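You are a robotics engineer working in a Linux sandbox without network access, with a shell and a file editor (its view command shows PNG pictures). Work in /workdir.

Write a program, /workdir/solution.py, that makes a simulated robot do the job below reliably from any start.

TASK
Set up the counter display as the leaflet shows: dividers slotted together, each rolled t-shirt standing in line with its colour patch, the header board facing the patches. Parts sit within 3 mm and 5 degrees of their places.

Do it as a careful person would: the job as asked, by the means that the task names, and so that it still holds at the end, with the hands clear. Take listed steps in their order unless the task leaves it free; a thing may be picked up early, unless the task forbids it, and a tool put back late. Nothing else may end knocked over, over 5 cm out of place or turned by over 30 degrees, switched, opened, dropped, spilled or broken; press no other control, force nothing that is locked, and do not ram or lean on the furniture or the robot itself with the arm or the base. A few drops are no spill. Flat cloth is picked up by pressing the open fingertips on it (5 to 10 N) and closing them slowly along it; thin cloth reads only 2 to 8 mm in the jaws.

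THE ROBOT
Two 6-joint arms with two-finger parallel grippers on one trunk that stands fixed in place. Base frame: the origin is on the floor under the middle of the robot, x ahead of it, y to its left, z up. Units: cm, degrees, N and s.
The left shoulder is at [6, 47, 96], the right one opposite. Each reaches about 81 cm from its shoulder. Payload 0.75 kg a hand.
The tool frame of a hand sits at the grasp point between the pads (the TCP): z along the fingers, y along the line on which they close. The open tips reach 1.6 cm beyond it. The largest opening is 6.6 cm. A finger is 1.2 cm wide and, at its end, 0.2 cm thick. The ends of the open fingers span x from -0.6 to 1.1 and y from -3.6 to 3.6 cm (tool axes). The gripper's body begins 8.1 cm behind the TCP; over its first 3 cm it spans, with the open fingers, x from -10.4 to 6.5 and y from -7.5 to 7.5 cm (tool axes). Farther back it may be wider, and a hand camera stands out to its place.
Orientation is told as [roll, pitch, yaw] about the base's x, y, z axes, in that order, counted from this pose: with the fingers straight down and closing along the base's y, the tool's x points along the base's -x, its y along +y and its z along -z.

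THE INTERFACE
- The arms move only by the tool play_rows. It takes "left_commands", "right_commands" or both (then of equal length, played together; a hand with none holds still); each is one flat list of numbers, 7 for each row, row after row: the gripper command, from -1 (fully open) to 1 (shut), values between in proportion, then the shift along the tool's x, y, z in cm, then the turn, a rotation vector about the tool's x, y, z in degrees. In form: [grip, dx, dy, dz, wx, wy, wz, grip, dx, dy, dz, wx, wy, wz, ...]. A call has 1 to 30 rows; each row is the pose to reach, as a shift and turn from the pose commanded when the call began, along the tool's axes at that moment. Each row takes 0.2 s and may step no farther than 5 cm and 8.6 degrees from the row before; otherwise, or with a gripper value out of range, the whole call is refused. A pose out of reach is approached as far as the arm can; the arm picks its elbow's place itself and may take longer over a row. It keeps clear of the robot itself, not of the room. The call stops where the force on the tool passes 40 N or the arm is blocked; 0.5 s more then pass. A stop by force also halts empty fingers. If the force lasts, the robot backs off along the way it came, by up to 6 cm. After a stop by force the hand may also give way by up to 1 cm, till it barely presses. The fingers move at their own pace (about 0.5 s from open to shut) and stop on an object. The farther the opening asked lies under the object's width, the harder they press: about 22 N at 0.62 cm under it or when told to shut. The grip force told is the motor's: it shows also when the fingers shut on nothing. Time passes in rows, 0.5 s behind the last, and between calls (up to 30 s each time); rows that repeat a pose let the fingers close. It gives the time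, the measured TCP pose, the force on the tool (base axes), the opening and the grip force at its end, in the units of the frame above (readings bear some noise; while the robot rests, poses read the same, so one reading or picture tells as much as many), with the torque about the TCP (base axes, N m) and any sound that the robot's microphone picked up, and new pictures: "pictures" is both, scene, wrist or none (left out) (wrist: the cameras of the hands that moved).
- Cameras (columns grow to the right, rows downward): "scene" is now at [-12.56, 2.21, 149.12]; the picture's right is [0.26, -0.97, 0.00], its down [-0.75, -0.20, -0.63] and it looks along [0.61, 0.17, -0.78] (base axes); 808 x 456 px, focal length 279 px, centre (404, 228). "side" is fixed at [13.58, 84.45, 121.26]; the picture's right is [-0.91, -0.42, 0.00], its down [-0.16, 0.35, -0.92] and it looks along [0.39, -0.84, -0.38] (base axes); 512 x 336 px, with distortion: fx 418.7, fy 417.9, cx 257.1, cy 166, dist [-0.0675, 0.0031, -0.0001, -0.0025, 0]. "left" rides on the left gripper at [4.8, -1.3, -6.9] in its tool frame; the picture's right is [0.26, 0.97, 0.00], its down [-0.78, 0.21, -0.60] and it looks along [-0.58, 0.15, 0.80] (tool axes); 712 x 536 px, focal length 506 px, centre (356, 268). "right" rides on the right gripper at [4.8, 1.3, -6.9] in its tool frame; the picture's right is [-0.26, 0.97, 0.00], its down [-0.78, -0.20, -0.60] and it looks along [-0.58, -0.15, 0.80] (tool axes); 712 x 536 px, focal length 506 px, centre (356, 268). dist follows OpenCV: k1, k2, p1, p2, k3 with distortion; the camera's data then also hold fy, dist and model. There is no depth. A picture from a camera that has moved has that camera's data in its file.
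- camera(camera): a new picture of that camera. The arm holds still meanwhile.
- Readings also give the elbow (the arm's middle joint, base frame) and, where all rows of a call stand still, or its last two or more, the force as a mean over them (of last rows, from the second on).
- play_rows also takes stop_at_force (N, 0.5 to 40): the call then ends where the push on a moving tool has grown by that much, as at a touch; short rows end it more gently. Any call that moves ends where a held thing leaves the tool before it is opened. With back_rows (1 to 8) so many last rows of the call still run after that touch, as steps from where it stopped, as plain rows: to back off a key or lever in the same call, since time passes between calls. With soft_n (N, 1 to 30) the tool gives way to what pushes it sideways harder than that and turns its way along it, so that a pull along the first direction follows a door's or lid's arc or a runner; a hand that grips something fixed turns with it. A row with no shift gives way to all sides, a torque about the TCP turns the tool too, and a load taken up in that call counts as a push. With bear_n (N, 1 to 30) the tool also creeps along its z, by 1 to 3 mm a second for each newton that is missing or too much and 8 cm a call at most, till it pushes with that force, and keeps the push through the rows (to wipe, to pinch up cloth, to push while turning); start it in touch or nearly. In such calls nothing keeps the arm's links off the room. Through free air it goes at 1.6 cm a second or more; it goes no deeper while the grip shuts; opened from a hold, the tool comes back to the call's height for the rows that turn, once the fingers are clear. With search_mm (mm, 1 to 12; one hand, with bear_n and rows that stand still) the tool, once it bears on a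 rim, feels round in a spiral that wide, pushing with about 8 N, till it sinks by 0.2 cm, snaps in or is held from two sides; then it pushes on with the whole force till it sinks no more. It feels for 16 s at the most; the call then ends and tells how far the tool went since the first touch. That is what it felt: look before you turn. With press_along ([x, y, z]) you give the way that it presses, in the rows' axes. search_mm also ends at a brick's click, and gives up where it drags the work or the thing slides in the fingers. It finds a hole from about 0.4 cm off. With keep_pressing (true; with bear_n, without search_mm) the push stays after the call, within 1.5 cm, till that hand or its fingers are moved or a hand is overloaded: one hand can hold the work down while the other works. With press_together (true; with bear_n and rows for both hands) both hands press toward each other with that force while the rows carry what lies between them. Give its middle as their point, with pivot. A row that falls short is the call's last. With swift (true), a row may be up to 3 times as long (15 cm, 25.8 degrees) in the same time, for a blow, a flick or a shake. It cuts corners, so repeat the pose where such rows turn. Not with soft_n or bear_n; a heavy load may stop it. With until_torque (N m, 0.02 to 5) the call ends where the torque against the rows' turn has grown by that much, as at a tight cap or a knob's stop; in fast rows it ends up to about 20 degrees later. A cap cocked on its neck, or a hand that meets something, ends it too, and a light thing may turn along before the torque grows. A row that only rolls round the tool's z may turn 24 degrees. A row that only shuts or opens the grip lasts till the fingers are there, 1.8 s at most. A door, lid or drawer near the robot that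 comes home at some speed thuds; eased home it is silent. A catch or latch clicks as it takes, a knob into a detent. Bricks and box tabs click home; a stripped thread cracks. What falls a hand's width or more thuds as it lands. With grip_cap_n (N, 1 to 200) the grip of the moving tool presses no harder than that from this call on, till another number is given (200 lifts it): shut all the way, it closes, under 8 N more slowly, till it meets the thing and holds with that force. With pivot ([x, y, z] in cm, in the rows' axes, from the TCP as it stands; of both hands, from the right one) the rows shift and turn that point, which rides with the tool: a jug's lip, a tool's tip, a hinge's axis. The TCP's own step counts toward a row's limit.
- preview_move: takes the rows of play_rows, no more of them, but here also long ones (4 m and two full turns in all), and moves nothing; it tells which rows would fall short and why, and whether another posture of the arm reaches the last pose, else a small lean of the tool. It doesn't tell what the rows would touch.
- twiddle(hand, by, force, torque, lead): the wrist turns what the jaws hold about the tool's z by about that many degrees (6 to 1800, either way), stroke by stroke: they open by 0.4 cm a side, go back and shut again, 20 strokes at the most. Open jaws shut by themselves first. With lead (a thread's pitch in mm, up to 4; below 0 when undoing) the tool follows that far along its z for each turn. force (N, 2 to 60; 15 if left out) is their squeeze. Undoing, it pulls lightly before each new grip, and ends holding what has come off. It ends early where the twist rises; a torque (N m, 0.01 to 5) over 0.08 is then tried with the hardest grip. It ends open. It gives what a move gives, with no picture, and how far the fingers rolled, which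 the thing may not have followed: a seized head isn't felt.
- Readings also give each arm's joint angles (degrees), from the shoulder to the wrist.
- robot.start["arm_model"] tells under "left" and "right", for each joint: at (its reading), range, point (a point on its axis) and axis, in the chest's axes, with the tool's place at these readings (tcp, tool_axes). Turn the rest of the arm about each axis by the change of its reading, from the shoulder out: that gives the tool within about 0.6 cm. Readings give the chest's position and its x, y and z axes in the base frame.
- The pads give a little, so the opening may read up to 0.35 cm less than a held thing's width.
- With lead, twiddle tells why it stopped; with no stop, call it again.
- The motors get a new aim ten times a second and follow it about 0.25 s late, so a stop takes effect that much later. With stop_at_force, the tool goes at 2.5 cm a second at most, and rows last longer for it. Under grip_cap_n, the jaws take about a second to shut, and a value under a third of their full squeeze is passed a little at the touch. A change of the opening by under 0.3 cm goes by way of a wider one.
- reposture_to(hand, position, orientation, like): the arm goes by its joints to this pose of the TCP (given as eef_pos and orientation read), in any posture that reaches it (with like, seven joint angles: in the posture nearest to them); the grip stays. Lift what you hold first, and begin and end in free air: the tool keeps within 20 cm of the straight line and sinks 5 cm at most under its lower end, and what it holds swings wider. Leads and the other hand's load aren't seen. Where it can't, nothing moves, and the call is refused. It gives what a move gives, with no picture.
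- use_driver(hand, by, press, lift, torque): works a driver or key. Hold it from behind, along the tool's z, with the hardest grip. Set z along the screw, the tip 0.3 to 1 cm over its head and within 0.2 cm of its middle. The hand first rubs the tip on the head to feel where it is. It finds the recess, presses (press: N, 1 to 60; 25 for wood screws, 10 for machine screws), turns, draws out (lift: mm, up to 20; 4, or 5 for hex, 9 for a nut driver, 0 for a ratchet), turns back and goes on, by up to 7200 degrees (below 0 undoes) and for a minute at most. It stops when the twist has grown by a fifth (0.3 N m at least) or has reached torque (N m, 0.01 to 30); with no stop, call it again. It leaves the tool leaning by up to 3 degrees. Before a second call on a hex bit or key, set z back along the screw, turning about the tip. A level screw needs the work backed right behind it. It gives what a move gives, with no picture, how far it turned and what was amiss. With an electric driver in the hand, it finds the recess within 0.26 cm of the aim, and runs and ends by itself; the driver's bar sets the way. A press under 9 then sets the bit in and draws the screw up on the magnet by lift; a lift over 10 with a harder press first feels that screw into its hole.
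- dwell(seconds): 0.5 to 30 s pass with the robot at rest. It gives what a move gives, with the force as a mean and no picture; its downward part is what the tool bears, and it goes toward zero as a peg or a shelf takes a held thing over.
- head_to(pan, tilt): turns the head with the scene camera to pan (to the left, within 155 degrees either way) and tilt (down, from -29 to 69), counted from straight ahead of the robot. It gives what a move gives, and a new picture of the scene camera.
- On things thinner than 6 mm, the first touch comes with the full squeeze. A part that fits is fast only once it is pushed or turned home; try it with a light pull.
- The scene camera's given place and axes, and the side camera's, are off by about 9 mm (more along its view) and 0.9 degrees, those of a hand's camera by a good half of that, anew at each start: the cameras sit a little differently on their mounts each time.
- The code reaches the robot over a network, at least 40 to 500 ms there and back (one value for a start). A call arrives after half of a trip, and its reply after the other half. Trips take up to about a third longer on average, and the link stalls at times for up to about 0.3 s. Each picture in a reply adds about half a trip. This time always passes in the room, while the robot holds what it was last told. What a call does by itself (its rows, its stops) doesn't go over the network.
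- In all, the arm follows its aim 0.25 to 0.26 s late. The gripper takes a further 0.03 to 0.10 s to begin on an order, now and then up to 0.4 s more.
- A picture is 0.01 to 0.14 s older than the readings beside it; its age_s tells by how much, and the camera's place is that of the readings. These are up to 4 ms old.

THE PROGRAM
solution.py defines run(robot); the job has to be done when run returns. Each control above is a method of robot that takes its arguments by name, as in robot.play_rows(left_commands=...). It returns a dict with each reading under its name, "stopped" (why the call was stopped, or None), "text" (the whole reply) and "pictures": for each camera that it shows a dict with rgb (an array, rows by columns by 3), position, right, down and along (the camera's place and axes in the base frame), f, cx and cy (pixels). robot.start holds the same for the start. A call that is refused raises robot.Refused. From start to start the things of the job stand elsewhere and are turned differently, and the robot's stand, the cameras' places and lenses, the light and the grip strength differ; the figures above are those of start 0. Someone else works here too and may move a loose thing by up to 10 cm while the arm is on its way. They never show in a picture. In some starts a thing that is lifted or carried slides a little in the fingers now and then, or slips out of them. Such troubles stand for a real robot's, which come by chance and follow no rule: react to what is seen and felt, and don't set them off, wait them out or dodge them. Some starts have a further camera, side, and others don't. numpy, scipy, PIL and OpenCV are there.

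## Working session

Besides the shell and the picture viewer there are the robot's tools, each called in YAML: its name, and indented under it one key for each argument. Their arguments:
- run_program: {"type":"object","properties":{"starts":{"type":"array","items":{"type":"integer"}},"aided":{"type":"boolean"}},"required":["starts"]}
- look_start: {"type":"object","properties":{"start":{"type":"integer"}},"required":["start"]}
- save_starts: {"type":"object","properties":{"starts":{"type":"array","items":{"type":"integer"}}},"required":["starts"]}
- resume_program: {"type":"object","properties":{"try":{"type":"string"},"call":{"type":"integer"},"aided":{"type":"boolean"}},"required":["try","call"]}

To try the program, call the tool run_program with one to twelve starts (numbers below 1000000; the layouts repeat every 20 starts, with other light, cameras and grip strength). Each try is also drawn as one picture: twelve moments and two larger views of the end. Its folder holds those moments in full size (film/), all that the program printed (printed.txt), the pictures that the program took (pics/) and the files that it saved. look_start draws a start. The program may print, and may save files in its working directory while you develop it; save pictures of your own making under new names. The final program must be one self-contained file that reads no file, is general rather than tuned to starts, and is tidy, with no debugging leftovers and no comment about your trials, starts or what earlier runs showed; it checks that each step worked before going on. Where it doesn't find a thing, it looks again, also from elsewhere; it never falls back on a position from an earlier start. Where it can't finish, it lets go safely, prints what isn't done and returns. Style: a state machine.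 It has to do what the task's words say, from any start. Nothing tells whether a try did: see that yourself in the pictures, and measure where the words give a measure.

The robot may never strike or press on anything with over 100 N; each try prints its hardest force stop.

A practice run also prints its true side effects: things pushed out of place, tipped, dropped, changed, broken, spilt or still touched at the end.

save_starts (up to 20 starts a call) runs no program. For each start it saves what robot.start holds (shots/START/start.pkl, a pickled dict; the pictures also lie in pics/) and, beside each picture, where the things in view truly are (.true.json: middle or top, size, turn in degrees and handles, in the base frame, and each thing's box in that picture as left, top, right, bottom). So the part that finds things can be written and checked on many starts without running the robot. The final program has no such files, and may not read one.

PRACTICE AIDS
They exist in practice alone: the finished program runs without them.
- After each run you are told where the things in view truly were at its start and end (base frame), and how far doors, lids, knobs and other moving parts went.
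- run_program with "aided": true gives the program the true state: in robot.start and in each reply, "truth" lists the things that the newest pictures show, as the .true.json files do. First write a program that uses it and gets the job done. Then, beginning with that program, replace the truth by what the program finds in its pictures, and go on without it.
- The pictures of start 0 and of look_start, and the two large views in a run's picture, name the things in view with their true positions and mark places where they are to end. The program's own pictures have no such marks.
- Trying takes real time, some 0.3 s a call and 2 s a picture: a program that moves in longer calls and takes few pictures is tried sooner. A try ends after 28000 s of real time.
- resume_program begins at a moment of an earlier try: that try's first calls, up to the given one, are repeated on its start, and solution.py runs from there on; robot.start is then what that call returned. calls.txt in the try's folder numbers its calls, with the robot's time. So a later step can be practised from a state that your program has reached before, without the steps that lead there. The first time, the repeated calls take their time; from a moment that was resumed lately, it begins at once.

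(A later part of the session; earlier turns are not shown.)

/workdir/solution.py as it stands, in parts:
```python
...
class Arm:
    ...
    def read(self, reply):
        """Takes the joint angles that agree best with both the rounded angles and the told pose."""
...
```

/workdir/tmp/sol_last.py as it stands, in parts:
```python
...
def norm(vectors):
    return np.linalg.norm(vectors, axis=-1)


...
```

run_program:
  starts: [89,90,91,92,93,94,95,96,97,98,99,100]

```text
start 89: the program ran to its end; ended at 1955 s after 507 calls; force stops 0; side effects: none; picture: runs/025_start89/film.png
truly, at the start (base frame, cm): long divider middle [43.7, 33.0, 78.0], turned -90.0 degrees; long divider middle [59.3, 33.0, 78.0], turned -90.0 degrees; short divider middle [38.5, 33.0, 78.0], turned -90.0 degrees; short divider middle [48.9, 33.0, 78.0], turned -90.0 degrees; short divider middle [54.1, 33.0, 78.0], turned -90.0 degrees; header board middle [64.5, 33.0, 83.4], turned -90.0 degrees; rolled pink t-shirt middle [61.5, -29.1, 79.7], turned -115.0 degrees; rolled pink t-shirt middle [61.5, -13.5, 79.7], turned -90.0 degrees; rolled pink t-shirt middle [61.5, -21.3, 79.7], turned -65.0 degrees; rolled yellow t-shirt middle [61.5, -36.9, 79.7], turned -40.0 degrees; rolled yellow t-shirt middle [41.5, -13.5, 79.7], turned -140.0 degrees; rolled yellow t-shirt middle [51.5, -29.1, 79.7], turned -115.0 degrees; rolled green t-shirt middle [41.5, -36.9, 79.7], turned -90.0 degrees; rolled green t-shirt middle [41.5, -29.1, 79.7], turned -65.0 degrees; rolled green t-shirt middle [51.5, -36.9, 79.7], turned -40.0 degrees; rolled blue t-shirt middle [41.5, -21.3, 79.7], turned -140.0 degrees
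truly, at the end (base frame, cm): long divider middle [53.9, 4.1, 78.6], turned -90.0 degrees; long divider middle [48.6, 4.1, 78.6], turned -90.0 degrees; short divider middle [51.2, 9.4, 78.6], turned 0.0 degrees; short divider middle [51.2, 4.1, 78.6], turned 0.0 degrees; short divider middle [51.2, -1.2, 78.6], turned 0.0 degrees; header board middle [59.2, 4.0, 84.0], turned -90.0 degrees; rolled pink t-shirt middle [56.6, 12.0, 80.3], turned -65.0 degrees; rolled pink t-shirt middle [45.8, 12.0, 80.3], turned -111.0 degrees; rolled pink t-shirt middle [51.4, 12.0, 80.3], turned -15.0 degrees; rolled yellow t-shirt middle [51.1, 6.7, 80.3], turned -60.0 degrees; rolled yellow t-shirt middle [56.5, 6.6, 80.3], turned -160.0 degrees; rolled yellow t-shirt middle [45.8, 6.7, 80.3], turned -155.0 degrees; rolled green t-shirt middle [45.9, 1.4, 80.3], turned 0.0 degrees; rolled green t-shirt middle [51.2, 1.4, 80.3], turned -95.0 degrees; rolled green t-shirt middle [56.5, 1.5, 80.3], turned -50.0 degrees; rolled blue t-shirt middle [45.9, -3.9, 80.3], turned -90.0 degrees
t-shirt at (-5.5, 2.6) in the tray: stopped in row 14 (right hand): the held thing left the tool; the commanded pose is now the measured one
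t-shirt at (-5.5, -2.6) in the tray: it is 0.26 cm and 0.1 degrees off

start 90: the program ran to its end; ended at 1678 s after 462 calls; force stops 0; side effects: none; picture: runs/025_start90/film.png
truly, at the start (base frame, cm): long divider middle [43.7, 33.0, 78.0], turned -90.0 degrees; long divider middle [59.3, 33.0, 78.0], turned -90.0 degrees; short divider middle [38.5, 33.0, 78.0], turned -90.0 degrees; short divider middle [48.9, 33.0, 78.0], turned -90.0 degrees; short divider middle [54.1, 33.0, 78.0], turned -90.0 degrees; header board middle [64.5, 33.0, 83.4], turned -90.0 degrees; rolled pink t-shirt middle [61.5, -29.1, 79.7], turned -115.0 degrees; rolled pink t-shirt middle [61.5, -13.5, 79.7], turned -90.0 degrees; rolled pink t-shirt middle [61.5, -21.3, 79.7], turned -65.0 degrees; rolled yellow t-shirt middle [61.5, -36.9, 79.7], turned -40.0 degrees; rolled yellow t-shirt middle [41.5, -13.5, 79.7], turned -140.0 degrees; rolled yellow t-shirt middle [51.5, -29.1, 79.7], turned -115.0 degrees; rolled green t-shirt middle [41.5, -36.9, 79.7], turned -90.0 degrees; rolled green t-shirt middle [41.5, -29.1, 79.7], turned -65.0 degrees; rolled green t-shirt middle [51.5, -36.9, 79.7], turned -40.0 degrees; rolled blue t-shirt middle [41.5, -21.3, 79.7], turned -140.0 degrees
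truly, at the end (base frame, cm): long divider middle [53.9, 3.9, 78.6], turned -90.0 degrees; long divider middle [48.6, 3.9, 78.6], turned -90.0 degrees; short divider middle [51.3, 9.3, 78.6], turned 0.0 degrees; short divider middle [51.3, 4.0, 78.6], turned 0.0 degrees; short divider middle [51.3, -1.4, 78.6], turned 0.0 degrees; header board middle [59.3, 4.1, 84.0], turned -90.0 degrees; rolled pink t-shirt middle [56.5, 11.9, 80.3], turned -95.0 degrees; rolled pink t-shirt middle [46.0, 12.0, 80.3], turned -110.0 degrees; rolled pink t-shirt middle [51.1, 11.9, 80.3], turned -25.0 degrees; rolled yellow t-shirt middle [51.4, 6.7, 80.3], turned -50.0 degrees; rolled yellow t-shirt middle [56.6, 6.6, 80.3], turned -160.0 degrees; rolled yellow t-shirt middle [46.0, 6.7, 80.3], turned -145.0 degrees; rolled green t-shirt middle [46.1, 1.4, 80.3], turned -120.0 degrees; rolled green t-shirt middle [51.2, 1.3, 80.3], turned -105.0 degrees; rolled green t-shirt middle [56.6, 1.4, 80.3], turned -59.0 degrees; rolled blue t-shirt middle [46.0, -3.9, 80.3], turned -180.0 degrees

start 91: the program ran to its end; ended at 1676 s after 465 calls; force stops 0; side effects: none; picture: runs/025_start91/film.png
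truly, at the start (base frame, cm): long divider middle [43.7, 33.0, 78.0], turned -90.0 degrees; long divider middle [59.3, 33.0, 78.0], turned -90.0 degrees; short divider middle [38.5, 33.0, 78.0], turned -90.0 degrees; short divider middle [48.9, 33.0, 78.0], turned -90.0 degrees; short divider middle [54.1, 33.0, 78.0], turned -90.0 degrees; header board middle [64.5, 33.0, 83.4], turned -90.0 degrees; rolled pink t-shirt middle [61.5, -29.1, 79.7], turned -115.0 degrees; rolled pink t-shirt middle [61.5, -13.5, 79.7], turned -90.0 degrees; rolled pink t-shirt middle [61.5, -21.3, 79.7], turned -65.0 degrees; rolled yellow t-shirt middle [61.5, -36.9, 79.7], turned -40.0 degrees; rolled yellow t-shirt middle [41.5, -13.5, 79.7], turned -140.0 degrees; rolled yellow t-shirt middle [51.5, -29.1, 79.7], turned -115.0 degrees; rolled green t-shirt middle [41.5, -36.9, 79.7], turned -90.0 degrees; rolled green t-shirt middle [41.5, -29.1, 79.7], turned -65.0 degrees; rolled green t-shirt middle [51.5, -36.9, 79.7], turned -40.0 degrees; rolled blue t-shirt middle [41.5, -21.3, 79.7], turned -140.0 degrees
truly, at the end (base frame, cm): long divider middle [53.9, 4.0, 78.6], turned -90.0 degrees; long divider middle [48.6, 4.0, 78.6], turned -90.0 degrees; short divider middle [51.3, -1.3, 78.6], turned 0.0 degrees; short divider middle [51.2, 9.4, 78.6], turned 0.0 degrees; short divider middle [51.3, 4.0, 78.6], turned 0.0 degrees; header board middle [59.3, 4.0, 84.0], turned -90.0 degrees; rolled pink t-shirt middle [56.4, 12.0, 80.3], turned -90.0 degrees; rolled pink t-shirt middle [46.0, 11.9, 80.3], turned -110.0 degrees; rolled pink t-shirt middle [51.3, 12.0, 80.3], turned -15.0 degrees; rolled yellow t-shirt middle [51.2, 6.8, 80.3], turned -60.0 degrees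; rolled yellow t-shirt middle [56.6, 6.8, 80.3], turned -160.0 degrees; rolled yellow t-shirt middle [45.8, 6.8, 80.3], turned -145.0 degrees; rolled green t-shirt middle [45.9, 1.5, 80.3], turned 0.0 degrees; rolled green t-shirt middle [51.3, 1.4, 80.3], turned -106.0 degrees; rolled green t-shirt middle [56.4, 1.4, 80.3], turned -60.0 degrees; rolled blue t-shirt middle [45.9, -3.8, 80.3], turned -80.0 degrees

start 92: the program ran to its end; ended at 1723 s after 485 calls; force stops 0; side effects: none; picture: runs/025_start92/film.png
truly, at the start (base frame, cm): long divider middle [43.7, 33.0, 78.0], turned -90.0 degrees; long divider middle [59.3, 33.0, 78.0], turned -90.0 degrees; short divider middle [38.5, 33.0, 78.0], turned -90.0 degrees; short divider middle [48.9, 33.0, 78.0], turned -90.0 degrees; short divider middle [54.1, 33.0, 78.0], turned -90.0 degrees; header board middle [64.5, 33.0, 83.4], turned -90.0 degrees; rolled pink t-shirt middle [61.5, -29.1, 79.7], turned -115.0 degrees; rolled pink t-shirt middle [61.5, -13.5, 79.7], turned -90.0 degrees; rolled pink t-shirt middle [61.5, -21.3, 79.7], turned -65.0 degrees; rolled yellow t-shirt middle [61.5, -36.9, 79.7], turned -40.0 degrees; rolled yellow t-shirt middle [41.5, -13.5, 79.7], turned -140.0 degrees; rolled yellow t-shirt middle [51.5, -29.1, 79.7], turned -115.0 degrees; rolled green t-shirt middle [41.5, -36.9, 79.7], turned -90.0 degrees; rolled green t-shirt middle [41.5, -29.1, 79.7], turned -65.0 degrees; rolled green t-shirt middle [51.5, -36.9, 79.7], turned -40.0 degrees; rolled blue t-shirt middle [41.5, -21.3, 79.7], turned -140.0 degrees
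truly, at the end (base frame, cm): long divider middle [53.9, 4.1, 78.6], turned -90.0 degrees; long divider middle [48.5, 4.0, 78.6], turned -90.0 degrees; short divider middle [51.2, 9.3, 78.6], turned 0.0 degrees; short divider middle [51.2, 4.0, 78.6], turned 0.0 degrees; short divider middle [51.2, -1.2, 78.6], turned 0.0 degrees; header board middle [59.3, 4.2, 84.0], turned -90.0 degrees; rolled pink t-shirt middle [56.5, 12.0, 80.3], turned -65.0 degrees; rolled pink t-shirt middle [45.8, 11.9, 80.3], turned -110.0 degrees; rolled pink t-shirt middle [51.2, 12.0, 80.3], turned -15.0 degrees; rolled yellow t-shirt middle [51.1, 6.7, 80.3], turned -59.0 degrees; rolled yellow t-shirt middle [56.4, 6.8, 80.3], turned -159.0 degrees; rolled yellow t-shirt middle [45.8, 6.7, 80.3], turned -145.0 degrees; rolled green t-shirt middle [45.9, 1.4, 80.3], turned 0.0 degrees; rolled green t-shirt middle [51.3, 1.3, 80.3], turned -105.0 degrees; rolled green t-shirt middle [56.4, 1.4, 80.3], turned -60.0 degrees; rolled blue t-shirt middle [46.0, -4.0, 80.3], turned -89.0 degrees
t-shirt at (-5.5, -7.9) in the tray: it is 0.23 cm and 0.1 degrees off

start 93: the program ran to its end; ended at 2031 s after 520 calls; force stops 0; side effects: none; picture: runs/025_start93/film.png
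truly, at the start (base frame, cm): long divider middle [43.7, 33.0, 78.0], turned -90.0 degrees; long divider middle [59.3, 33.0, 78.0], turned -90.0 degrees; short divider middle [38.5, 33.0, 78.0], turned -90.0 degrees; short divider middle [48.9, 33.0, 78.0], turned -90.0 degrees; short divider middle [54.1, 33.0, 78.0], turned -90.0 degrees; header board middle [64.5, 33.0, 83.4], turned -90.0 degrees; rolled pink t-shirt middle [61.5, -29.1, 79.7], turned -115.0 degrees; rolled pink t-shirt middle [61.5, -13.5, 79.7], turned -90.0 degrees; rolled pink t-shirt middle [61.5, -21.3, 79.7], turned -65.0 degrees; rolled yellow t-shirt middle [61.5, -36.9, 79.7], turned -40.0 degrees; rolled yellow t-shirt middle [41.5, -13.5, 79.7], turned -140.0 degrees; rolled yellow t-shirt middle [51.5, -29.1, 79.7], turned -115.0 degrees; rolled green t-shirt middle [41.5, -36.9, 79.7], turned -90.0 degrees; rolled green t-shirt middle [41.5, -29.1, 79.7], turned -65.0 degrees; rolled green t-shirt middle [51.5, -36.9, 79.7], turned -40.0 degrees; rolled blue t-shirt middle [41.5, -21.3, 79.7], turned -140.0 degrees
truly, at the end (base frame, cm): long divider middle [54.1, 3.9, 78.6], turned -90.0 degrees; long divider middle [48.8, 3.9, 78.6], turned -90.0 degrees; short divider middle [51.4, -1.4, 78.6], turned 0.0 degrees; short divider middle [51.5, 9.2, 78.6], turned 0.0 degrees; short divider middle [51.5, 4.0, 78.6], turned 0.0 degrees; header board middle [59.4, 3.9, 84.0], turned -90.0 degrees; rolled pink t-shirt middle [56.9, 11.9, 80.3], turned -76.0 degrees; rolled pink t-shirt middle [46.1, 11.9, 80.3], turned -111.0 degrees; rolled pink t-shirt middle [51.6, 11.9, 80.3], turned 0.0 degrees; rolled yellow t-shirt middle [51.4, 6.6, 80.3], turned -60.0 degrees;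 rolled yellow t-shirt middle [56.8, 6.5, 80.3], turned -161.0 degrees; rolled yellow t-shirt middle [46.0, 6.6, 80.3], turned -149.0 degrees; rolled green t-shirt middle [46.1, 1.3, 80.3], turned -4.0 degrees; rolled green t-shirt middle [51.4, 1.2, 80.3], turned -96.0 degrees; rolled green t-shirt middle [56.8, 1.3, 80.3], turned -61.0 degrees; rolled blue t-shirt middle [46.1, -3.9, 80.3], turned -88.0 degrees
t-shirt at (-0.2, 7.9) in the tray: stopped in row 8 (left hand): the held thing left the tool; the commanded pose is now the measured one

start 94: the program ran to its end; ended at 1784 s after 480 calls; force stops 0; side effects: none; picture: runs/025_start94/film.png
truly, at the start (base frame, cm): long divider middle [43.7, 33.0, 78.0], turned -90.0 degrees; long divider middle [59.3, 33.0, 78.0], turned -90.0 degrees; short divider middle [38.5, 33.0, 78.0], turned -90.0 degrees; short divider middle [48.9, 33.0, 78.0], turned -90.0 degrees; short divider middle [54.1, 33.0, 78.0], turned -90.0 degrees; header board middle [64.5, 33.0, 83.4], turned -90.0 degrees; rolled pink t-shirt middle [61.5, -29.1, 79.7], turned -115.0 degrees; rolled pink t-shirt middle [61.5, -13.5, 79.7], turned -90.0 degrees; rolled pink t-shirt middle [61.5, -21.3, 79.7], turned -65.0 degrees; rolled yellow t-shirt middle [61.5, -36.9, 79.7], turned -40.0 degrees; rolled yellow t-shirt middle [41.5, -13.5, 79.7], turned -140.0 degrees; rolled yellow t-shirt middle [51.5, -29.1, 79.7], turned -115.0 degrees; rolled green t-shirt middle [41.5, -36.9, 79.7], turned -90.0 degrees; rolled green t-shirt middle [41.5, -29.1, 79.7], turned -65.0 degrees; rolled green t-shirt middle [51.5, -36.9, 79.7], turned -40.0 degrees; rolled blue t-shirt middle [41.5, -21.3, 79.7],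 turned -140.0 degrees
truly, at the end (base frame, cm): long divider middle [53.8, 4.2, 78.6], turned -90.0 degrees; long divider middle [48.5, 4.2, 78.6], turned -90.0 degrees; short divider middle [51.1, 9.4, 78.6], turned 0.0 degrees; short divider middle [51.2, 4.1, 78.6], turned 0.0 degrees; short divider middle [51.2, -1.1, 78.6], turned 0.0 degrees; header board middle [59.2, 4.2, 84.0], turned -90.0 degrees; rolled pink t-shirt middle [56.4, 12.1, 80.3], turned -74.0 degrees; rolled pink t-shirt middle [45.7, 12.1, 80.3], turned -109.0 degrees; rolled pink t-shirt middle [51.1, 12.1, 80.3], turned -15.0 degrees; rolled yellow t-shirt middle [51.3, 6.8, 80.3], turned -59.0 degrees; rolled yellow t-shirt middle [56.3, 6.7, 80.3], turned -159.0 degrees; rolled yellow t-shirt middle [45.8, 6.6, 80.3], turned -134.0 degrees; rolled green t-shirt middle [51.2, 1.4, 80.3], turned -119.0 degrees; rolled green t-shirt middle [45.8, 1.4, 80.3], turned -84.0 degrees; rolled green t-shirt middle [56.4, 1.5, 80.3], turned -50.0 degrees; rolled blue t-shirt middle [45.8, -4.0, 80.3], turned -160.0 degrees
long divider at (2.4, 0.0) in the tray: the part catches on its way in

start 95: the program ran to its end; ended at 1795 s after 481 calls; force stops 0; side effects: none; picture: runs/025_start95/film.png
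truly, at the start (base frame, cm): long divider middle [43.7, 33.0, 78.0], turned -90.0 degrees; long divider middle [59.3, 33.0, 78.0], turned -90.0 degrees; short divider middle [38.5, 33.0, 78.0], turned -90.0 degrees; short divider middle [48.9, 33.0, 78.0], turned -90.0 degrees; short divider middle [54.1, 33.0, 78.0], turned -90.0 degrees; header board middle [64.5, 33.0, 83.4], turned -90.0 degrees; rolled pink t-shirt middle [61.5, -29.1, 79.7], turned -115.0 degrees; rolled pink t-shirt middle [61.5, -13.5, 79.7], turned -90.0 degrees; rolled pink t-shirt middle [61.5, -21.3, 79.7], turned -65.0 degrees; rolled yellow t-shirt middle [61.5, -36.9, 79.7], turned -40.0 degrees; rolled yellow t-shirt middle [41.5, -13.5, 79.7], turned -140.0 degrees; rolled yellow t-shirt middle [51.5, -29.1, 79.7], turned -115.0 degrees; rolled green t-shirt middle [41.5, -36.9, 79.7], turned -90.0 degrees; rolled green t-shirt middle [41.5, -29.1, 79.7], turned -65.0 degrees; rolled green t-shirt middle [51.5, -36.9, 79.7], turned -40.0 degrees; rolled blue t-shirt middle [41.5, -21.3, 79.7], turned -140.0 degrees
truly, at the end (base frame, cm): long divider middle [53.9, 3.9, 78.6], turned -90.0 degrees; long divider middle [48.6, 4.1, 78.6], turned -90.0 degrees; short divider middle [51.3, -1.3, 78.6], turned -2.0 degrees; short divider middle [51.2, 9.3, 78.6], turned -1.0 degrees; short divider middle [51.2, 4.0, 78.6], turned -1.0 degrees; header board middle [59.3, 4.1, 84.0], turned -90.0 degrees; rolled pink t-shirt middle [56.6, 11.9, 80.3], turned -85.0 degrees; rolled pink t-shirt middle [46.0, 11.9, 80.3], turned -110.0 degrees; rolled pink t-shirt middle [51.2, 12.0, 80.3], turned -15.0 degrees; rolled yellow t-shirt middle [51.2, 6.7, 80.3], turned -60.0 degrees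; rolled yellow t-shirt middle [56.5, 6.7, 80.3], turned -160.0 degrees; rolled yellow t-shirt middle [46.0, 6.7, 80.3], turned -145.0 degrees; rolled green t-shirt middle [45.9, 1.3, 80.3], turned 0.0 degrees; rolled green t-shirt middle [51.3, 1.4, 80.3], turned -95.0 degrees; rolled green t-shirt middle [56.6, 1.3, 80.3], turned -60.0 degrees; rolled blue t-shirt middle [45.9, -3.9, 80.3], turned -80.0 degrees
long divider at (2.4, 0.0) in the tray: the part catches on its way in

start 96: the program ran to its end; ended at 1723 s after 482 calls; force stops 0; side effects: none; picture: runs/025_start96/film.png
truly, at the start (base frame, cm): long divider middle [43.7, 33.0, 78.0], turned -90.0 degrees; long divider middle [59.3, 33.0, 78.0], turned -90.0 degrees; short divider middle [38.5, 33.0, 78.0], turned -90.0 degrees; short divider middle [48.9, 33.0, 78.0], turned -90.0 degrees; short divider middle [54.1, 33.0, 78.0], turned -90.0 degrees; header board middle [64.5, 33.0, 83.4], turned -90.0 degrees; rolled pink t-shirt middle [61.5, -29.1, 79.7], turned -115.0 degrees; rolled pink t-shirt middle [61.5, -13.5, 79.7], turned -90.0 degrees; rolled pink t-shirt middle [61.5, -21.3, 79.7], turned -65.0 degrees; rolled yellow t-shirt middle [61.5, -36.9, 79.7], turned -40.0 degrees; rolled yellow t-shirt middle [41.5, -13.5, 79.7], turned -140.0 degrees; rolled yellow t-shirt middle [51.5, -29.1, 79.7], turned -115.0 degrees; rolled green t-shirt middle [41.5, -36.9, 79.7], turned -90.0 degrees; rolled green t-shirt middle [41.5, -29.1, 79.7], turned -65.0 degrees; rolled green t-shirt middle [51.5, -36.9, 79.7], turned -40.0 degrees; rolled blue t-shirt middle [41.5, -21.3, 79.7], turned -140.0 degrees
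truly, at the end (base frame, cm): long divider middle [53.9, 4.0, 78.6], turned -90.0 degrees; long divider middle [48.6, 4.0, 78.6], turned -90.0 degrees; short divider middle [51.2, 9.3, 78.6], turned -1.0 degrees; short divider middle [51.2, 4.0, 78.6], turned 0.0 degrees; short divider middle [51.2, -1.3, 78.6], turned 0.0 degrees; header board middle [59.3, 4.1, 84.0], turned -90.0 degrees; rolled pink t-shirt middle [56.5, 12.0, 80.3], turned -95.0 degrees; rolled pink t-shirt middle [45.8, 12.0, 80.3], turned -110.0 degrees; rolled pink t-shirt middle [51.3, 12.0, 80.3], turned -26.0 degrees; rolled yellow t-shirt middle [51.2, 6.6, 80.3], turned -50.0 degrees; rolled yellow t-shirt middle [56.5, 6.7, 80.3], turned -160.0 degrees; rolled yellow t-shirt middle [45.8, 6.6, 80.3], turned -146.0 degrees; rolled green t-shirt middle [51.3, 1.5, 80.3], turned -110.0 degrees; rolled green t-shirt middle [46.0, 1.4, 80.3], turned -96.0 degrees; rolled green t-shirt middle [56.6, 1.4, 80.3], turned -60.0 degrees; rolled blue t-shirt middle [46.0, -3.8, 80.3], turned 179.0 degrees
short divider at (-0.2, 5.3) in the tray: the part catches on its way in

start 97: the program ran to its end; ended at 1938 s after 497 calls; force stops 0; side effects: none; picture: runs/025_start97/film.png
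truly, at the start (base frame, cm): long divider middle [43.7, 33.0, 78.0], turned -90.0 degrees; long divider middle [59.3, 33.0, 78.0], turned -90.0 degrees; short divider middle [38.5, 33.0, 78.0], turned -90.0 degrees; short divider middle [48.9, 33.0, 78.0], turned -90.0 degrees; short divider middle [54.1, 33.0, 78.0], turned -90.0 degrees; header board middle [64.5, 33.0, 83.4], turned -90.0 degrees; rolled pink t-shirt middle [61.5, -29.1, 79.7], turned -115.0 degrees; rolled pink t-shirt middle [61.5, -13.5, 79.7], turned -90.0 degrees; rolled pink t-shirt middle [61.5, -21.3, 79.7], turned -65.0 degrees; rolled yellow t-shirt middle [61.5, -36.9, 79.7], turned -40.0 degrees; rolled yellow t-shirt middle [41.5, -13.5, 79.7], turned -140.0 degrees; rolled yellow t-shirt middle [51.5, -29.1, 79.7], turned -115.0 degrees; rolled green t-shirt middle [41.5, -36.9, 79.7], turned -90.0 degrees; rolled green t-shirt middle [41.5, -29.1, 79.7], turned -65.0 degrees; rolled green t-shirt middle [51.5, -36.9, 79.7], turned -40.0 degrees; rolled blue t-shirt middle [41.5, -21.3, 79.7], turned -140.0 degrees
truly, at the end (base frame, cm): long divider middle [53.9, 4.0, 78.6], turned -90.0 degrees; long divider middle [48.6, 4.0, 78.6], turned -90.0 degrees; short divider middle [51.2, 9.3, 78.6], turned -1.0 degrees; short divider middle [51.2, 4.0, 78.6], turned 0.0 degrees; short divider middle [51.2, -1.3, 78.6], turned 0.0 degrees; header board middle [59.2, 4.1, 84.0], turned -90.0 degrees; rolled pink t-shirt middle [56.5, 12.0, 80.3], turned -75.0 degrees; rolled pink t-shirt middle [45.9, 12.0, 80.3], turned -122.0 degrees; rolled pink t-shirt middle [51.3, 11.9, 80.3], turned -15.0 degrees; rolled yellow t-shirt middle [51.3, 6.6, 80.3], turned -60.0 degrees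; rolled yellow t-shirt middle [56.5, 6.6, 80.3], turned -160.0 degrees; rolled yellow t-shirt middle [45.8, 6.7, 80.3], turned -145.0 degrees; rolled green t-shirt middle [51.2, 1.4, 80.3], turned -127.0 degrees; rolled green t-shirt middle [45.9, 1.4, 80.3], turned -95.0 degrees; rolled green t-shirt middle [56.4, 1.3, 80.3], turned -60.0 degrees; rolled blue t-shirt middle [46.0, -3.8, 80.3], turned -169.0 degrees
t-shirt at (-5.5, 7.9) in the tray: stopped in row 12 (right hand): the held thing left the tool; the commanded pose is now the measured one

start 98: the program ran to its end; ended at 1688 s after 470 calls; force stops 0; side effects: none; picture: runs/025_start98/film.png
truly, at the start (base frame, cm): long divider middle [43.7, 33.0, 78.0], turned -90.0 degrees; long divider middle [59.3, 33.0, 78.0], turned -90.0 degrees; short divider middle [38.5, 33.0, 78.0], turned -90.0 degrees; short divider middle [48.9, 33.0, 78.0], turned -90.0 degrees; short divider middle [54.1, 33.0, 78.0], turned -90.0 degrees; header board middle [64.5, 33.0, 83.4], turned -90.0 degrees; rolled pink t-shirt middle [61.5, -29.1, 79.7], turned -115.0 degrees; rolled pink t-shirt middle [61.5, -13.5, 79.7], turned -90.0 degrees; rolled pink t-shirt middle [61.5, -21.3, 79.7], turned -65.0 degrees; rolled yellow t-shirt middle [61.5, -36.9, 79.7], turned -40.0 degrees; rolled yellow t-shirt middle [41.5, -13.5, 79.7], turned -140.0 degrees; rolled yellow t-shirt middle [51.5, -29.1, 79.7], turned -115.0 degrees; rolled green t-shirt middle [41.5, -36.9, 79.7], turned -90.0 degrees; rolled green t-shirt middle [41.5, -29.1, 79.7], turned -65.0 degrees; rolled green t-shirt middle [51.5, -36.9, 79.7], turned -40.0 degrees; rolled blue t-shirt middle [41.5, -21.3, 79.7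], turned -140.0 degrees
truly, at the end (base frame, cm): long divider middle [54.2, 3.7, 78.6], turned -91.0 degrees; long divider middle [48.9, 3.7, 78.6], turned -91.0 degrees; short divider middle [51.5, -1.6, 78.6], turned -1.0 degrees; short divider middle [51.6, 9.0, 78.6], turned -1.0 degrees; short divider middle [51.6, 3.7, 78.6], turned -1.0 degrees; header board middle [59.6, 3.7, 84.0], turned -91.0 degrees; rolled pink t-shirt middle [57.0, 11.5, 80.3], turned -65.0 degrees; rolled pink t-shirt middle [46.4, 11.8, 80.3], turned -111.0 degrees; rolled pink t-shirt middle [51.6, 11.8, 80.3], turned -16.0 degrees; rolled yellow t-shirt middle [51.6, 6.5, 80.3], turned -51.0 degrees; rolled yellow t-shirt middle [57.0, 6.3, 80.3], turned -161.0 degrees; rolled yellow t-shirt middle [46.4, 6.5, 80.3], turned -145.0 degrees; rolled green t-shirt middle [46.3, 1.1, 80.3], turned -11.0 degrees; rolled green t-shirt middle [51.4, 1.1, 80.3], turned -115.0 degrees; rolled green t-shirt middle [56.7, 1.1, 80.3], turned -70.0 degrees; rolled blue t-shirt middle [46.2, -4.0, 80.3], turned -81.0 degrees

start 99: the program ran to its end; ended at 1699 s after 456 calls; force stops 0; side effects: none; picture: runs/025_start99/film.png
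truly, at the start (base frame, cm): long divider middle [43.7, 33.0, 78.0], turned -90.0 degrees; long divider middle [59.3, 33.0, 78.0], turned -90.0 degrees; short divider middle [38.5, 33.0, 78.0], turned -90.0 degrees; short divider middle [48.9, 33.0, 78.0], turned -90.0 degrees; short divider middle [54.1, 33.0, 78.0], turned -90.0 degrees; header board middle [64.5, 33.0, 83.4], turned -90.0 degrees; rolled pink t-shirt middle [61.5, -29.1, 79.7], turned -115.0 degrees; rolled pink t-shirt middle [61.5, -13.5, 79.7], turned -90.0 degrees; rolled pink t-shirt middle [61.5, -21.3, 79.7], turned -65.0 degrees; rolled yellow t-shirt middle [61.5, -36.9, 79.7], turned -40.0 degrees; rolled yellow t-shirt middle [41.5, -13.5, 79.7], turned -140.0 degrees; rolled yellow t-shirt middle [51.5, -29.1, 79.7], turned -115.0 degrees; rolled green t-shirt middle [41.5, -36.9, 79.7], turned -90.0 degrees; rolled green t-shirt middle [41.5, -29.1, 79.7], turned -65.0 degrees; rolled green t-shirt middle [51.5, -36.9, 79.7], turned -40.0 degrees; rolled blue t-shirt middle [41.5, -21.3, 79.7], turned -140.0 degrees
truly, at the end (base frame, cm): long divider middle [54.0, 4.0, 78.6], turned -90.0 degrees; long divider middle [48.7, 4.0, 78.6], turned -90.0 degrees; short divider middle [51.3, 9.3, 78.6], turned 0.0 degrees; short divider middle [51.3, 4.0, 78.6], turned 0.0 degrees; short divider middle [51.3, -1.3, 78.6], turned 0.0 degrees; header board middle [59.3, 4.1, 84.0], turned -90.0 degrees; rolled pink t-shirt middle [56.6, 11.9, 80.3], turned -75.0 degrees; rolled pink t-shirt middle [45.9, 12.0, 80.3], turned -110.0 degrees; rolled pink t-shirt middle [51.4, 12.0, 80.3], turned -5.0 degrees; rolled yellow t-shirt middle [51.2, 6.8, 80.3], turned -60.0 degrees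; rolled yellow t-shirt middle [56.6, 6.6, 80.3], turned -160.0 degrees; rolled yellow t-shirt middle [45.9, 6.6, 80.3], turned -145.0 degrees; rolled green t-shirt middle [51.4, 1.3, 80.3], turned -120.0 degrees; rolled green t-shirt middle [46.0, 1.3, 80.3], turned -95.0 degrees; rolled green t-shirt middle [56.6, 1.4, 80.3], turned -50.0 degrees; rolled blue t-shirt middle [46.1, -3.9, 80.3], turned -90.0 degrees

start 100: the program ran to its end; ended at 1907 s after 467 calls; force stops 0; side effects: none; picture: runs/025_start100/film.png
truly, at the start (base frame, cm): long divider middle [43.7, 33.0, 78.0], turned -90.0 degrees; long divider middle [59.3, 33.0, 78.0], turned -90.0 degrees; short divider middle [38.5, 33.0, 78.0], turned -90.0 degrees; short divider middle [48.9, 33.0, 78.0], turned -90.0 degrees; short divider middle [54.1, 33.0, 78.0], turned -90.0 degrees; header board middle [64.5, 33.0, 83.4], turned -90.0 degrees; rolled pink t-shirt middle [61.5, -29.1, 79.7], turned -115.0 degrees; rolled pink t-shirt middle [61.5, -13.5, 79.7], turned -90.0 degrees; rolled pink t-shirt middle [61.5, -21.3, 79.7], turned -65.0 degrees; rolled yellow t-shirt middle [61.5, -36.9, 79.7], turned -40.0 degrees; rolled yellow t-shirt middle [41.5, -13.5, 79.7], turned -140.0 degrees; rolled yellow t-shirt middle [51.5, -29.1, 79.7], turned -115.0 degrees; rolled green t-shirt middle [41.5, -36.9, 79.7], turned -90.0 degrees; rolled green t-shirt middle [41.5, -29.1, 79.7], turned -65.0 degrees; rolled green t-shirt middle [51.5, -36.9, 79.7], turned -40.0 degrees; rolled blue t-shirt middle [41.5, -21.3, 79.7], turned -140.0 degrees
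truly, at the end (base frame, cm): long divider middle [53.8, 4.0, 78.6], turned -90.0 degrees; long divider middle [48.5, 4.1, 78.6], turned -90.0 degrees; short divider middle [51.2, -1.2, 78.6], turned 0.0 degrees; short divider middle [51.2, 9.4, 78.6], turned -1.0 degrees; short divider middle [51.2, 4.1, 78.6], turned 0.0 degrees; header board middle [59.2, 4.1, 84.0], turned -90.0 degrees; rolled pink t-shirt middle [51.2, 12.0, 80.3], turned -85.0 degrees; rolled pink t-shirt middle [45.8, 12.0, 80.3], turned -110.0 degrees; rolled pink t-shirt middle [56.5, 12.0, 80.3], turned -55.0 degrees; rolled yellow t-shirt middle [51.2, 6.8, 80.3], turned -40.0 degrees; rolled yellow t-shirt middle [56.5, 6.7, 80.3], turned -160.0 degrees; rolled yellow t-shirt middle [45.8, 6.5, 80.3], turned -145.0 degrees; rolled green t-shirt middle [45.9, 1.4, 80.3], turned 0.0 degrees; rolled green t-shirt middle [51.1, 1.5, 80.3], turned -105.0 degrees; rolled green t-shirt middle [56.4, 1.6, 80.3], turned -60.0 degrees; rolled blue t-shirt middle [45.9, -3.9, 80.3], turned -180.0 degrees
```

```bash
cd /workdir && ls runs/025_start98 runs/025_start98/film && grep -n "trace" solution.py && ls dev
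```

```text
runs/025_start98:
calls.txt
film
film.png
pics
printed.txt
solution.py

runs/025_start98/film:
00_0s.png
01_42s.png
02_84s.png
03_164s.png
04_259s.png
05_374s.png
06_550s.png
07_776s.png
08_1069s.png
09_1263s.png
10_1480s.png
11_1688s.png
726:        if np.trace(self.rater(views, thing)[1] @ covariance) < 2.5 ** 2:
armgap.py
cal.py
core0.py
fall.py
fall2.py
fall3.py
fb.py
kin.py
kin0.py
kinlie.py
lag2.py
lag3.py
lag4.py
lag5.py
lib.py
lying.py
replay.py
slides.py
st.py
sub.py
t1.py
t10.py
t11.py
t12.py
t13.py
t14.py
t2.py
t3.py
t4.py
t5.py
t6.py
t7.py
t8.py
t9.py
trayshift.py
u1.py
u2.py
u3.py
u4.py
u5.py
u6.py
u7.py
u8.py
u9.py
v1.py
v2.py
v3.py
v4.py
v5.py
```

View /workdir/runs/025_start98/film.png

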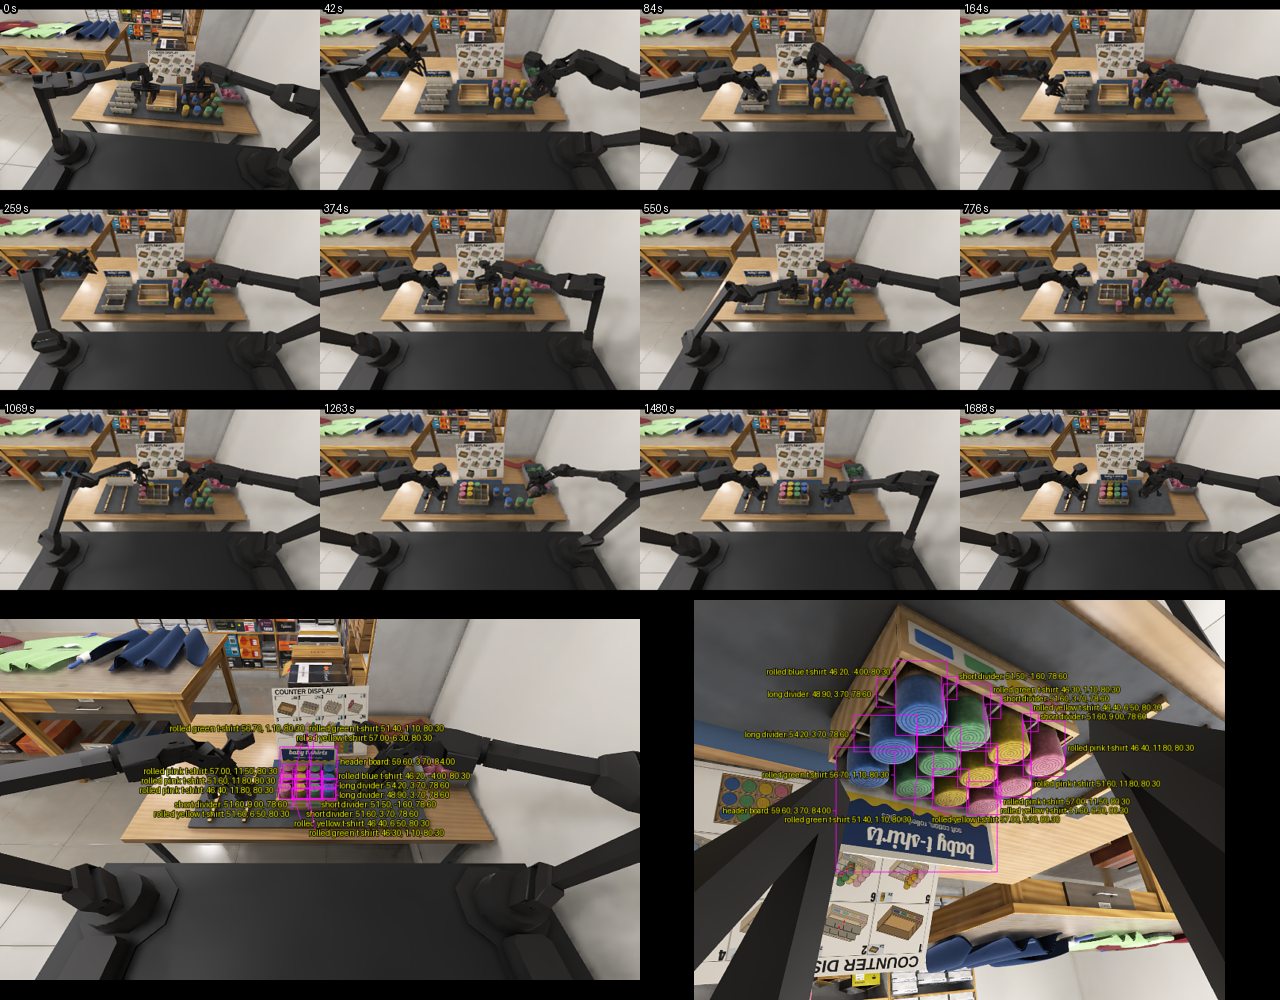

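```bash
cd /workdir && cat > tmp/measure.py <<'EOF'
import numpy as np, sys
from scipy.optimize import least_squares
T = np.array([(53.95,4),(48.65,4),(51.3,9.3),(51.3,4),(51.3,-1.3),(59.31,4)] + [(x,y) for y in (11.95,6.65,1.35,-3.95) for x in (46,51.3,56.6)])
COL = [0,0,0,1,1,1,2,2,2,3]
def check(name, s):
    P = np.array(s.split(), float).reshape(-1, 2)
    idx = [int(np.linalg.norm(T[:6]-p, axis=1).argmin()) for p in P[:6]]
    idx[2:5] = [2+int(np.linalg.norm(T[2:5]-p, axis=1).argmin()) for p in P[2:5]]
    idx += [6+3*c+int(np.linalg.norm(T[6+3*c:9+3*c]-p, axis=1).argmin()) for p, c in zip(P[6:], COL)]
    assert len(set(idx)) == 16
    G = T[idx]; c = np.array([51.5, 4])
    def mv(v):
        a = np.radians(v[2]); return (G-c) @ np.array([[np.cos(a), np.sin(a)], [-np.sin(a), np.cos(a)]]) + c + v[:2]
    v = least_squares(lambda v: (mv(v)-P)[:6].ravel(), np.zeros(3)).x
    rel = np.linalg.norm(mv(v)-P, axis=1); ab = np.linalg.norm(G-P, axis=1)
    print(name, 'tray moved (%.2f %.2f cm, %.1f deg)' % tuple(v), ' worst in tray: boards %.2f rolls %.2f' % (rel[:6].max(), rel[6:].max()), ' worst against first place %.2f' % ab.max())
for line in open(sys.argv[1]):
    n, s = line.split(':'); check(n, s)
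EOF
cat > tmp/e25.txt <<'EOF'
89: 53.9 4.1 48.6 4.1 51.2 9.4 51.2 4.1 51.2 -1.2 59.2 4.0 56.6 12.0 45.8 12.0 51.4 12.0 51.1 6.7 56.5 6.6 45.8 6.7 45.9 1.4 51.2 1.4 56.5 1.5 45.9 -3.9
90: 53.9 3.9 48.6 3.9 51.3 9.3 51.3 4.0 51.3 -1.4 59.3 4.1 56.5 11.9 46.0 12.0 51.1 11.9 51.4 6.7 56.6 6.6 46.0 6.7 46.1 1.4 51.2 1.3 56.6 1.4 46.0 -3.9
91: 53.9 4.0 48.6 4.0 51.3 -1.3 51.2 9.4 51.3 4.0 59.3 4.0 56.4 12.0 46.0 11.9 51.3 12.0 51.2 6.8 56.6 6.8 45.8 6.8 45.9 1.5 51.3 1.4 56.4 1.4 45.9 -3.8
92: 53.9 4.1 48.5 4.0 51.2 9.3 51.2 4.0 51.2 -1.2 59.3 4.2 56.5 12.0 45.8 11.9 51.2 12.0 51.1 6.7 56.4 6.8 45.8 6.7 45.9 1.4 51.3 1.3 56.4 1.4 46.0 -4.0
93: 54.1 3.9 48.8 3.9 51.4 -1.4 51.5 9.2 51.5 4.0 59.4 3.9 56.9 11.9 46.1 11.9 51.6 11.9 51.4 6.6 56.8 6.5 46.0 6.6 46.1 1.3 51.4 1.2 56.8 1.3 46.1 -3.9
94: 53.8 4.2 48.5 4.2 51.1 9.4 51.2 4.1 51.2 -1.1 59.2 4.2 56.4 12.1 45.7 12.1 51.1 12.1 51.3 6.8 56.3 6.7 45.8 6.6 51.2 1.4 45.8 1.4 56.4 1.5 45.8 -4.0
95: 53.9 3.9 48.6 4.1 51.3 -1.3 51.2 9.3 51.2 4.0 59.3 4.1 56.6 11.9 46.0 11.9 51.2 12.0 51.2 6.7 56.5 6.7 46.0 6.7 45.9 1.3 51.3 1.4 56.6 1.3 45.9 -3.9
96: 53.9 4.0 48.6 4.0 51.2 9.3 51.2 4.0 51.2 -1.3 59.3 4.1 56.5 12.0 45.8 12.0 51.3 12.0 51.2 6.6 56.5 6.7 45.8 6.6 51.3 1.5 46.0 1.4 56.6 1.4 46.0 -3.8
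97: 53.9 4.0 48.6 4.0 51.2 9.3 51.2 4.0 51.2 -1.3 59.2 4.1 56.5 12.0 45.9 12.0 51.3 11.9 51.3 6.6 56.5 6.6 45.8 6.7 51.2 1.4 45.9 1.4 56.4 1.3 46.0 -3.8
98: 54.2 3.7 48.9 3.7 51.5 -1.6 51.6 9.0 51.6 3.7 59.6 3.7 57.0 11.5 46.4 11.8 51.6 11.8 51.6 6.5 57.0 6.3 46.4 6.5 46.3 1.1 51.4 1.1 56.7 1.1 46.2 -4.0
99: 54.0 4.0 48.7 4.0 51.3 9.3 51.3 4.0 51.3 -1.3 59.3 4.1 56.6 11.9 45.9 12.0 51.4 12.0 51.2 6.8 56.6 6.6 45.9 6.6 51.4 1.3 46.0 1.3 56.6 1.4 46.1 -3.9
100: 53.8 4.0 48.5 4.1 51.2 -1.2 51.2 9.4 51.2 4.1 59.2 4.1 51.2 12.0 45.8 12.0 56.5 12.0 51.2 6.8 56.5 6.7 45.8 6.5 45.9 1.4 51.1 1.5 56.4 1.6 45.9 -3.9
EOF
python tmp/measure.py tmp/e25.txt
python - <<'EOF'
import cv2, numpy as np
ims=[]
for s in range(89,101):
    im=cv2.imread(f'/workdir/runs/025_start{s}/film.png'); h,w=im.shape[:2]
    c=im[600:1000,694:1226].copy(); cv2.putText(c,str(s),(5,30),0,1,(255,255,255),2); ims.append(cv2.resize(c,(440,331)))
cv2.imwrite('/workdir/tmp/ends25.png',np.vstack([np.hstack(ims[i:i+4]) for i in (0,4,8)]))
EOF
```

```text
89 tray moved (-0.08 0.09 cm, -0.3 deg)  worst in tray: boards 0.05 rolls 0.17  worst against first place 0.21
90 tray moved (-0.02 -0.04 cm, 0.5 deg)  worst in tray: boards 0.08 rolls 0.17  worst against first place 0.21
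91 tray moved (-0.03 0.01 cm, 0.2 deg)  worst in tray: boards 0.10 rolls 0.22  worst against first place 0.25
92 tray moved (-0.08 0.05 cm, 0.6 deg)  worst in tray: boards 0.10 rolls 0.16  worst against first place 0.25
93 tray moved (0.15 -0.08 cm, -0.3 deg)  worst in tray: boards 0.09 rolls 0.16  worst against first place 0.30
94 tray moved (-0.13 0.16 cm, 0.4 deg)  worst in tray: boards 0.07 rolls 0.21  worst against first place 0.34
95 tray moved (-0.05 0.01 cm, 0.3 deg)  worst in tray: boards 0.12 rolls 0.13  worst against first place 0.11
96 tray moved (-0.07 0.01 cm, 0.3 deg)  worst in tray: boards 0.08 rolls 0.17  worst against first place 0.21
97 tray moved (-0.08 0.01 cm, 0.3 deg)  worst in tray: boards 0.05 rolls 0.17  worst against first place 0.21
98 tray moved (0.27 -0.30 cm, -0.2 deg)  worst in tray: boards 0.04 rolls 0.22  worst against first place 0.60
99 tray moved (0.02 0.01 cm, 0.3 deg)  worst in tray: boards 0.05 rolls 0.17  worst against first place 0.18
100 tray moved (-0.12 0.08 cm, -0.1 deg)  worst in tray: boards 0.09 rolls 0.25  worst against first place 0.32
```

View /workdir/tmp/ends25.png

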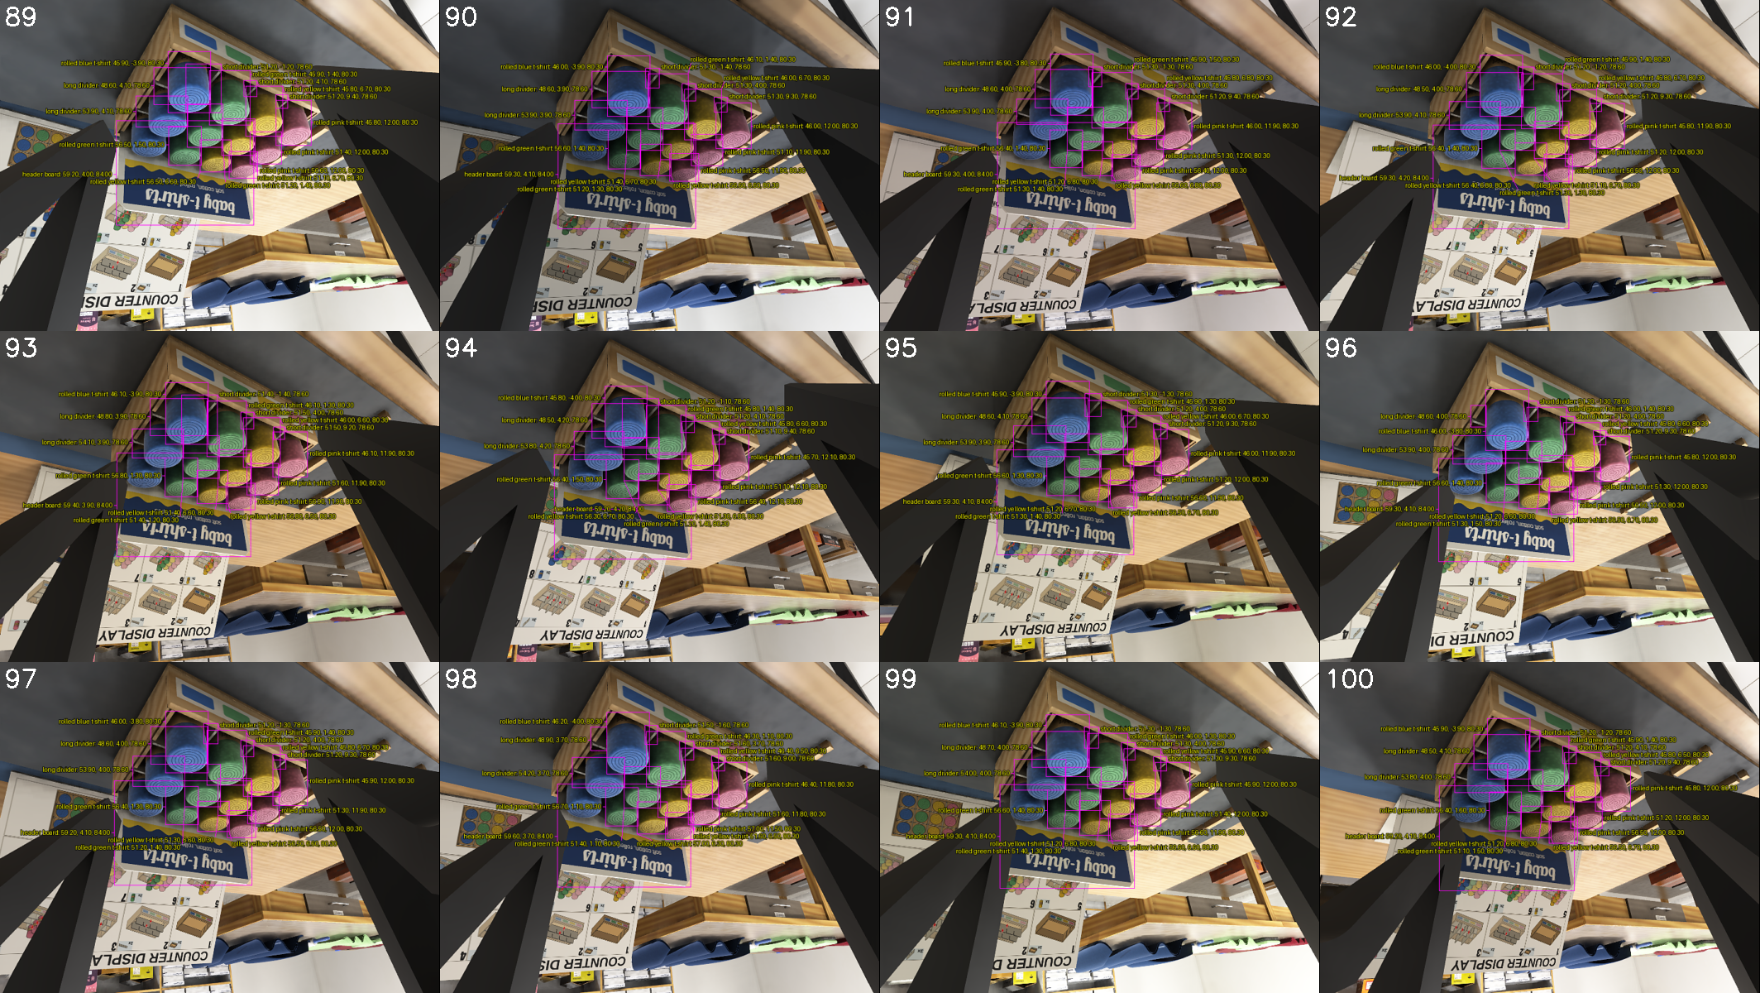

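```bash
cd /workdir && cmp solution.py bak/final_v10.py && cmp solution.py runs/025_start100/solution.py && grep -n -i "#\|\"\"\"" solution.py | grep -i "start\|trial\|earlier\|debug\|tried\|todo"; grep -n "print(\|^import\|^from" solution.py; python - <<'EOF'
import ast,re
src=open('/workdir/solution.py').read(); t=ast.parse(src)
names=[n.name for n in ast.walk(t) if isinstance(n,(ast.FunctionDef,ast.ClassDef))]+[x.id for n in t.body if isinstance(n,ast.Assign) for g in n.targets for x in ast.walk(g) if isinstance(x,ast.Name)]
print('unused:',[n for n in set(names) if len(re.findall(r'\b'+n+r'\b',src))<2])
for f in [n for n in ast.walk(t) if isinstance(n,ast.FunctionDef)]:
    st={x.id for x in ast.walk(f) if isinstance(x,ast.Name) and isinstance(x.ctx,ast.Store)}; ld={x.id for x in ast.walk(f) if isinstance(x,ast.Name) and isinstance(x.ctx,ast.Load)}
    if st-ld-{'_'}: print(f.name, st-ld-{'_'})
EOF
```

```text
8:from collections import Counter
9:from contextlib import suppress
10:from functools import lru_cache, partial
11:from itertools import combinations, product
13:import cv2
14:import numpy as np
15:from scipy.linalg import block_diag
16:from scipy.spatial import ConvexHull, KDTree
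17:from scipy.spatial.transform import Rotation
1491:    def shows_print(self, views, header):
1557:                elif part.kind == 'header board' and not self.shows_print(views, part):
1636:        print('%s: %s' % (self.place, why))
2058:            print('Not done:', place)
unused: ['__str__']
```

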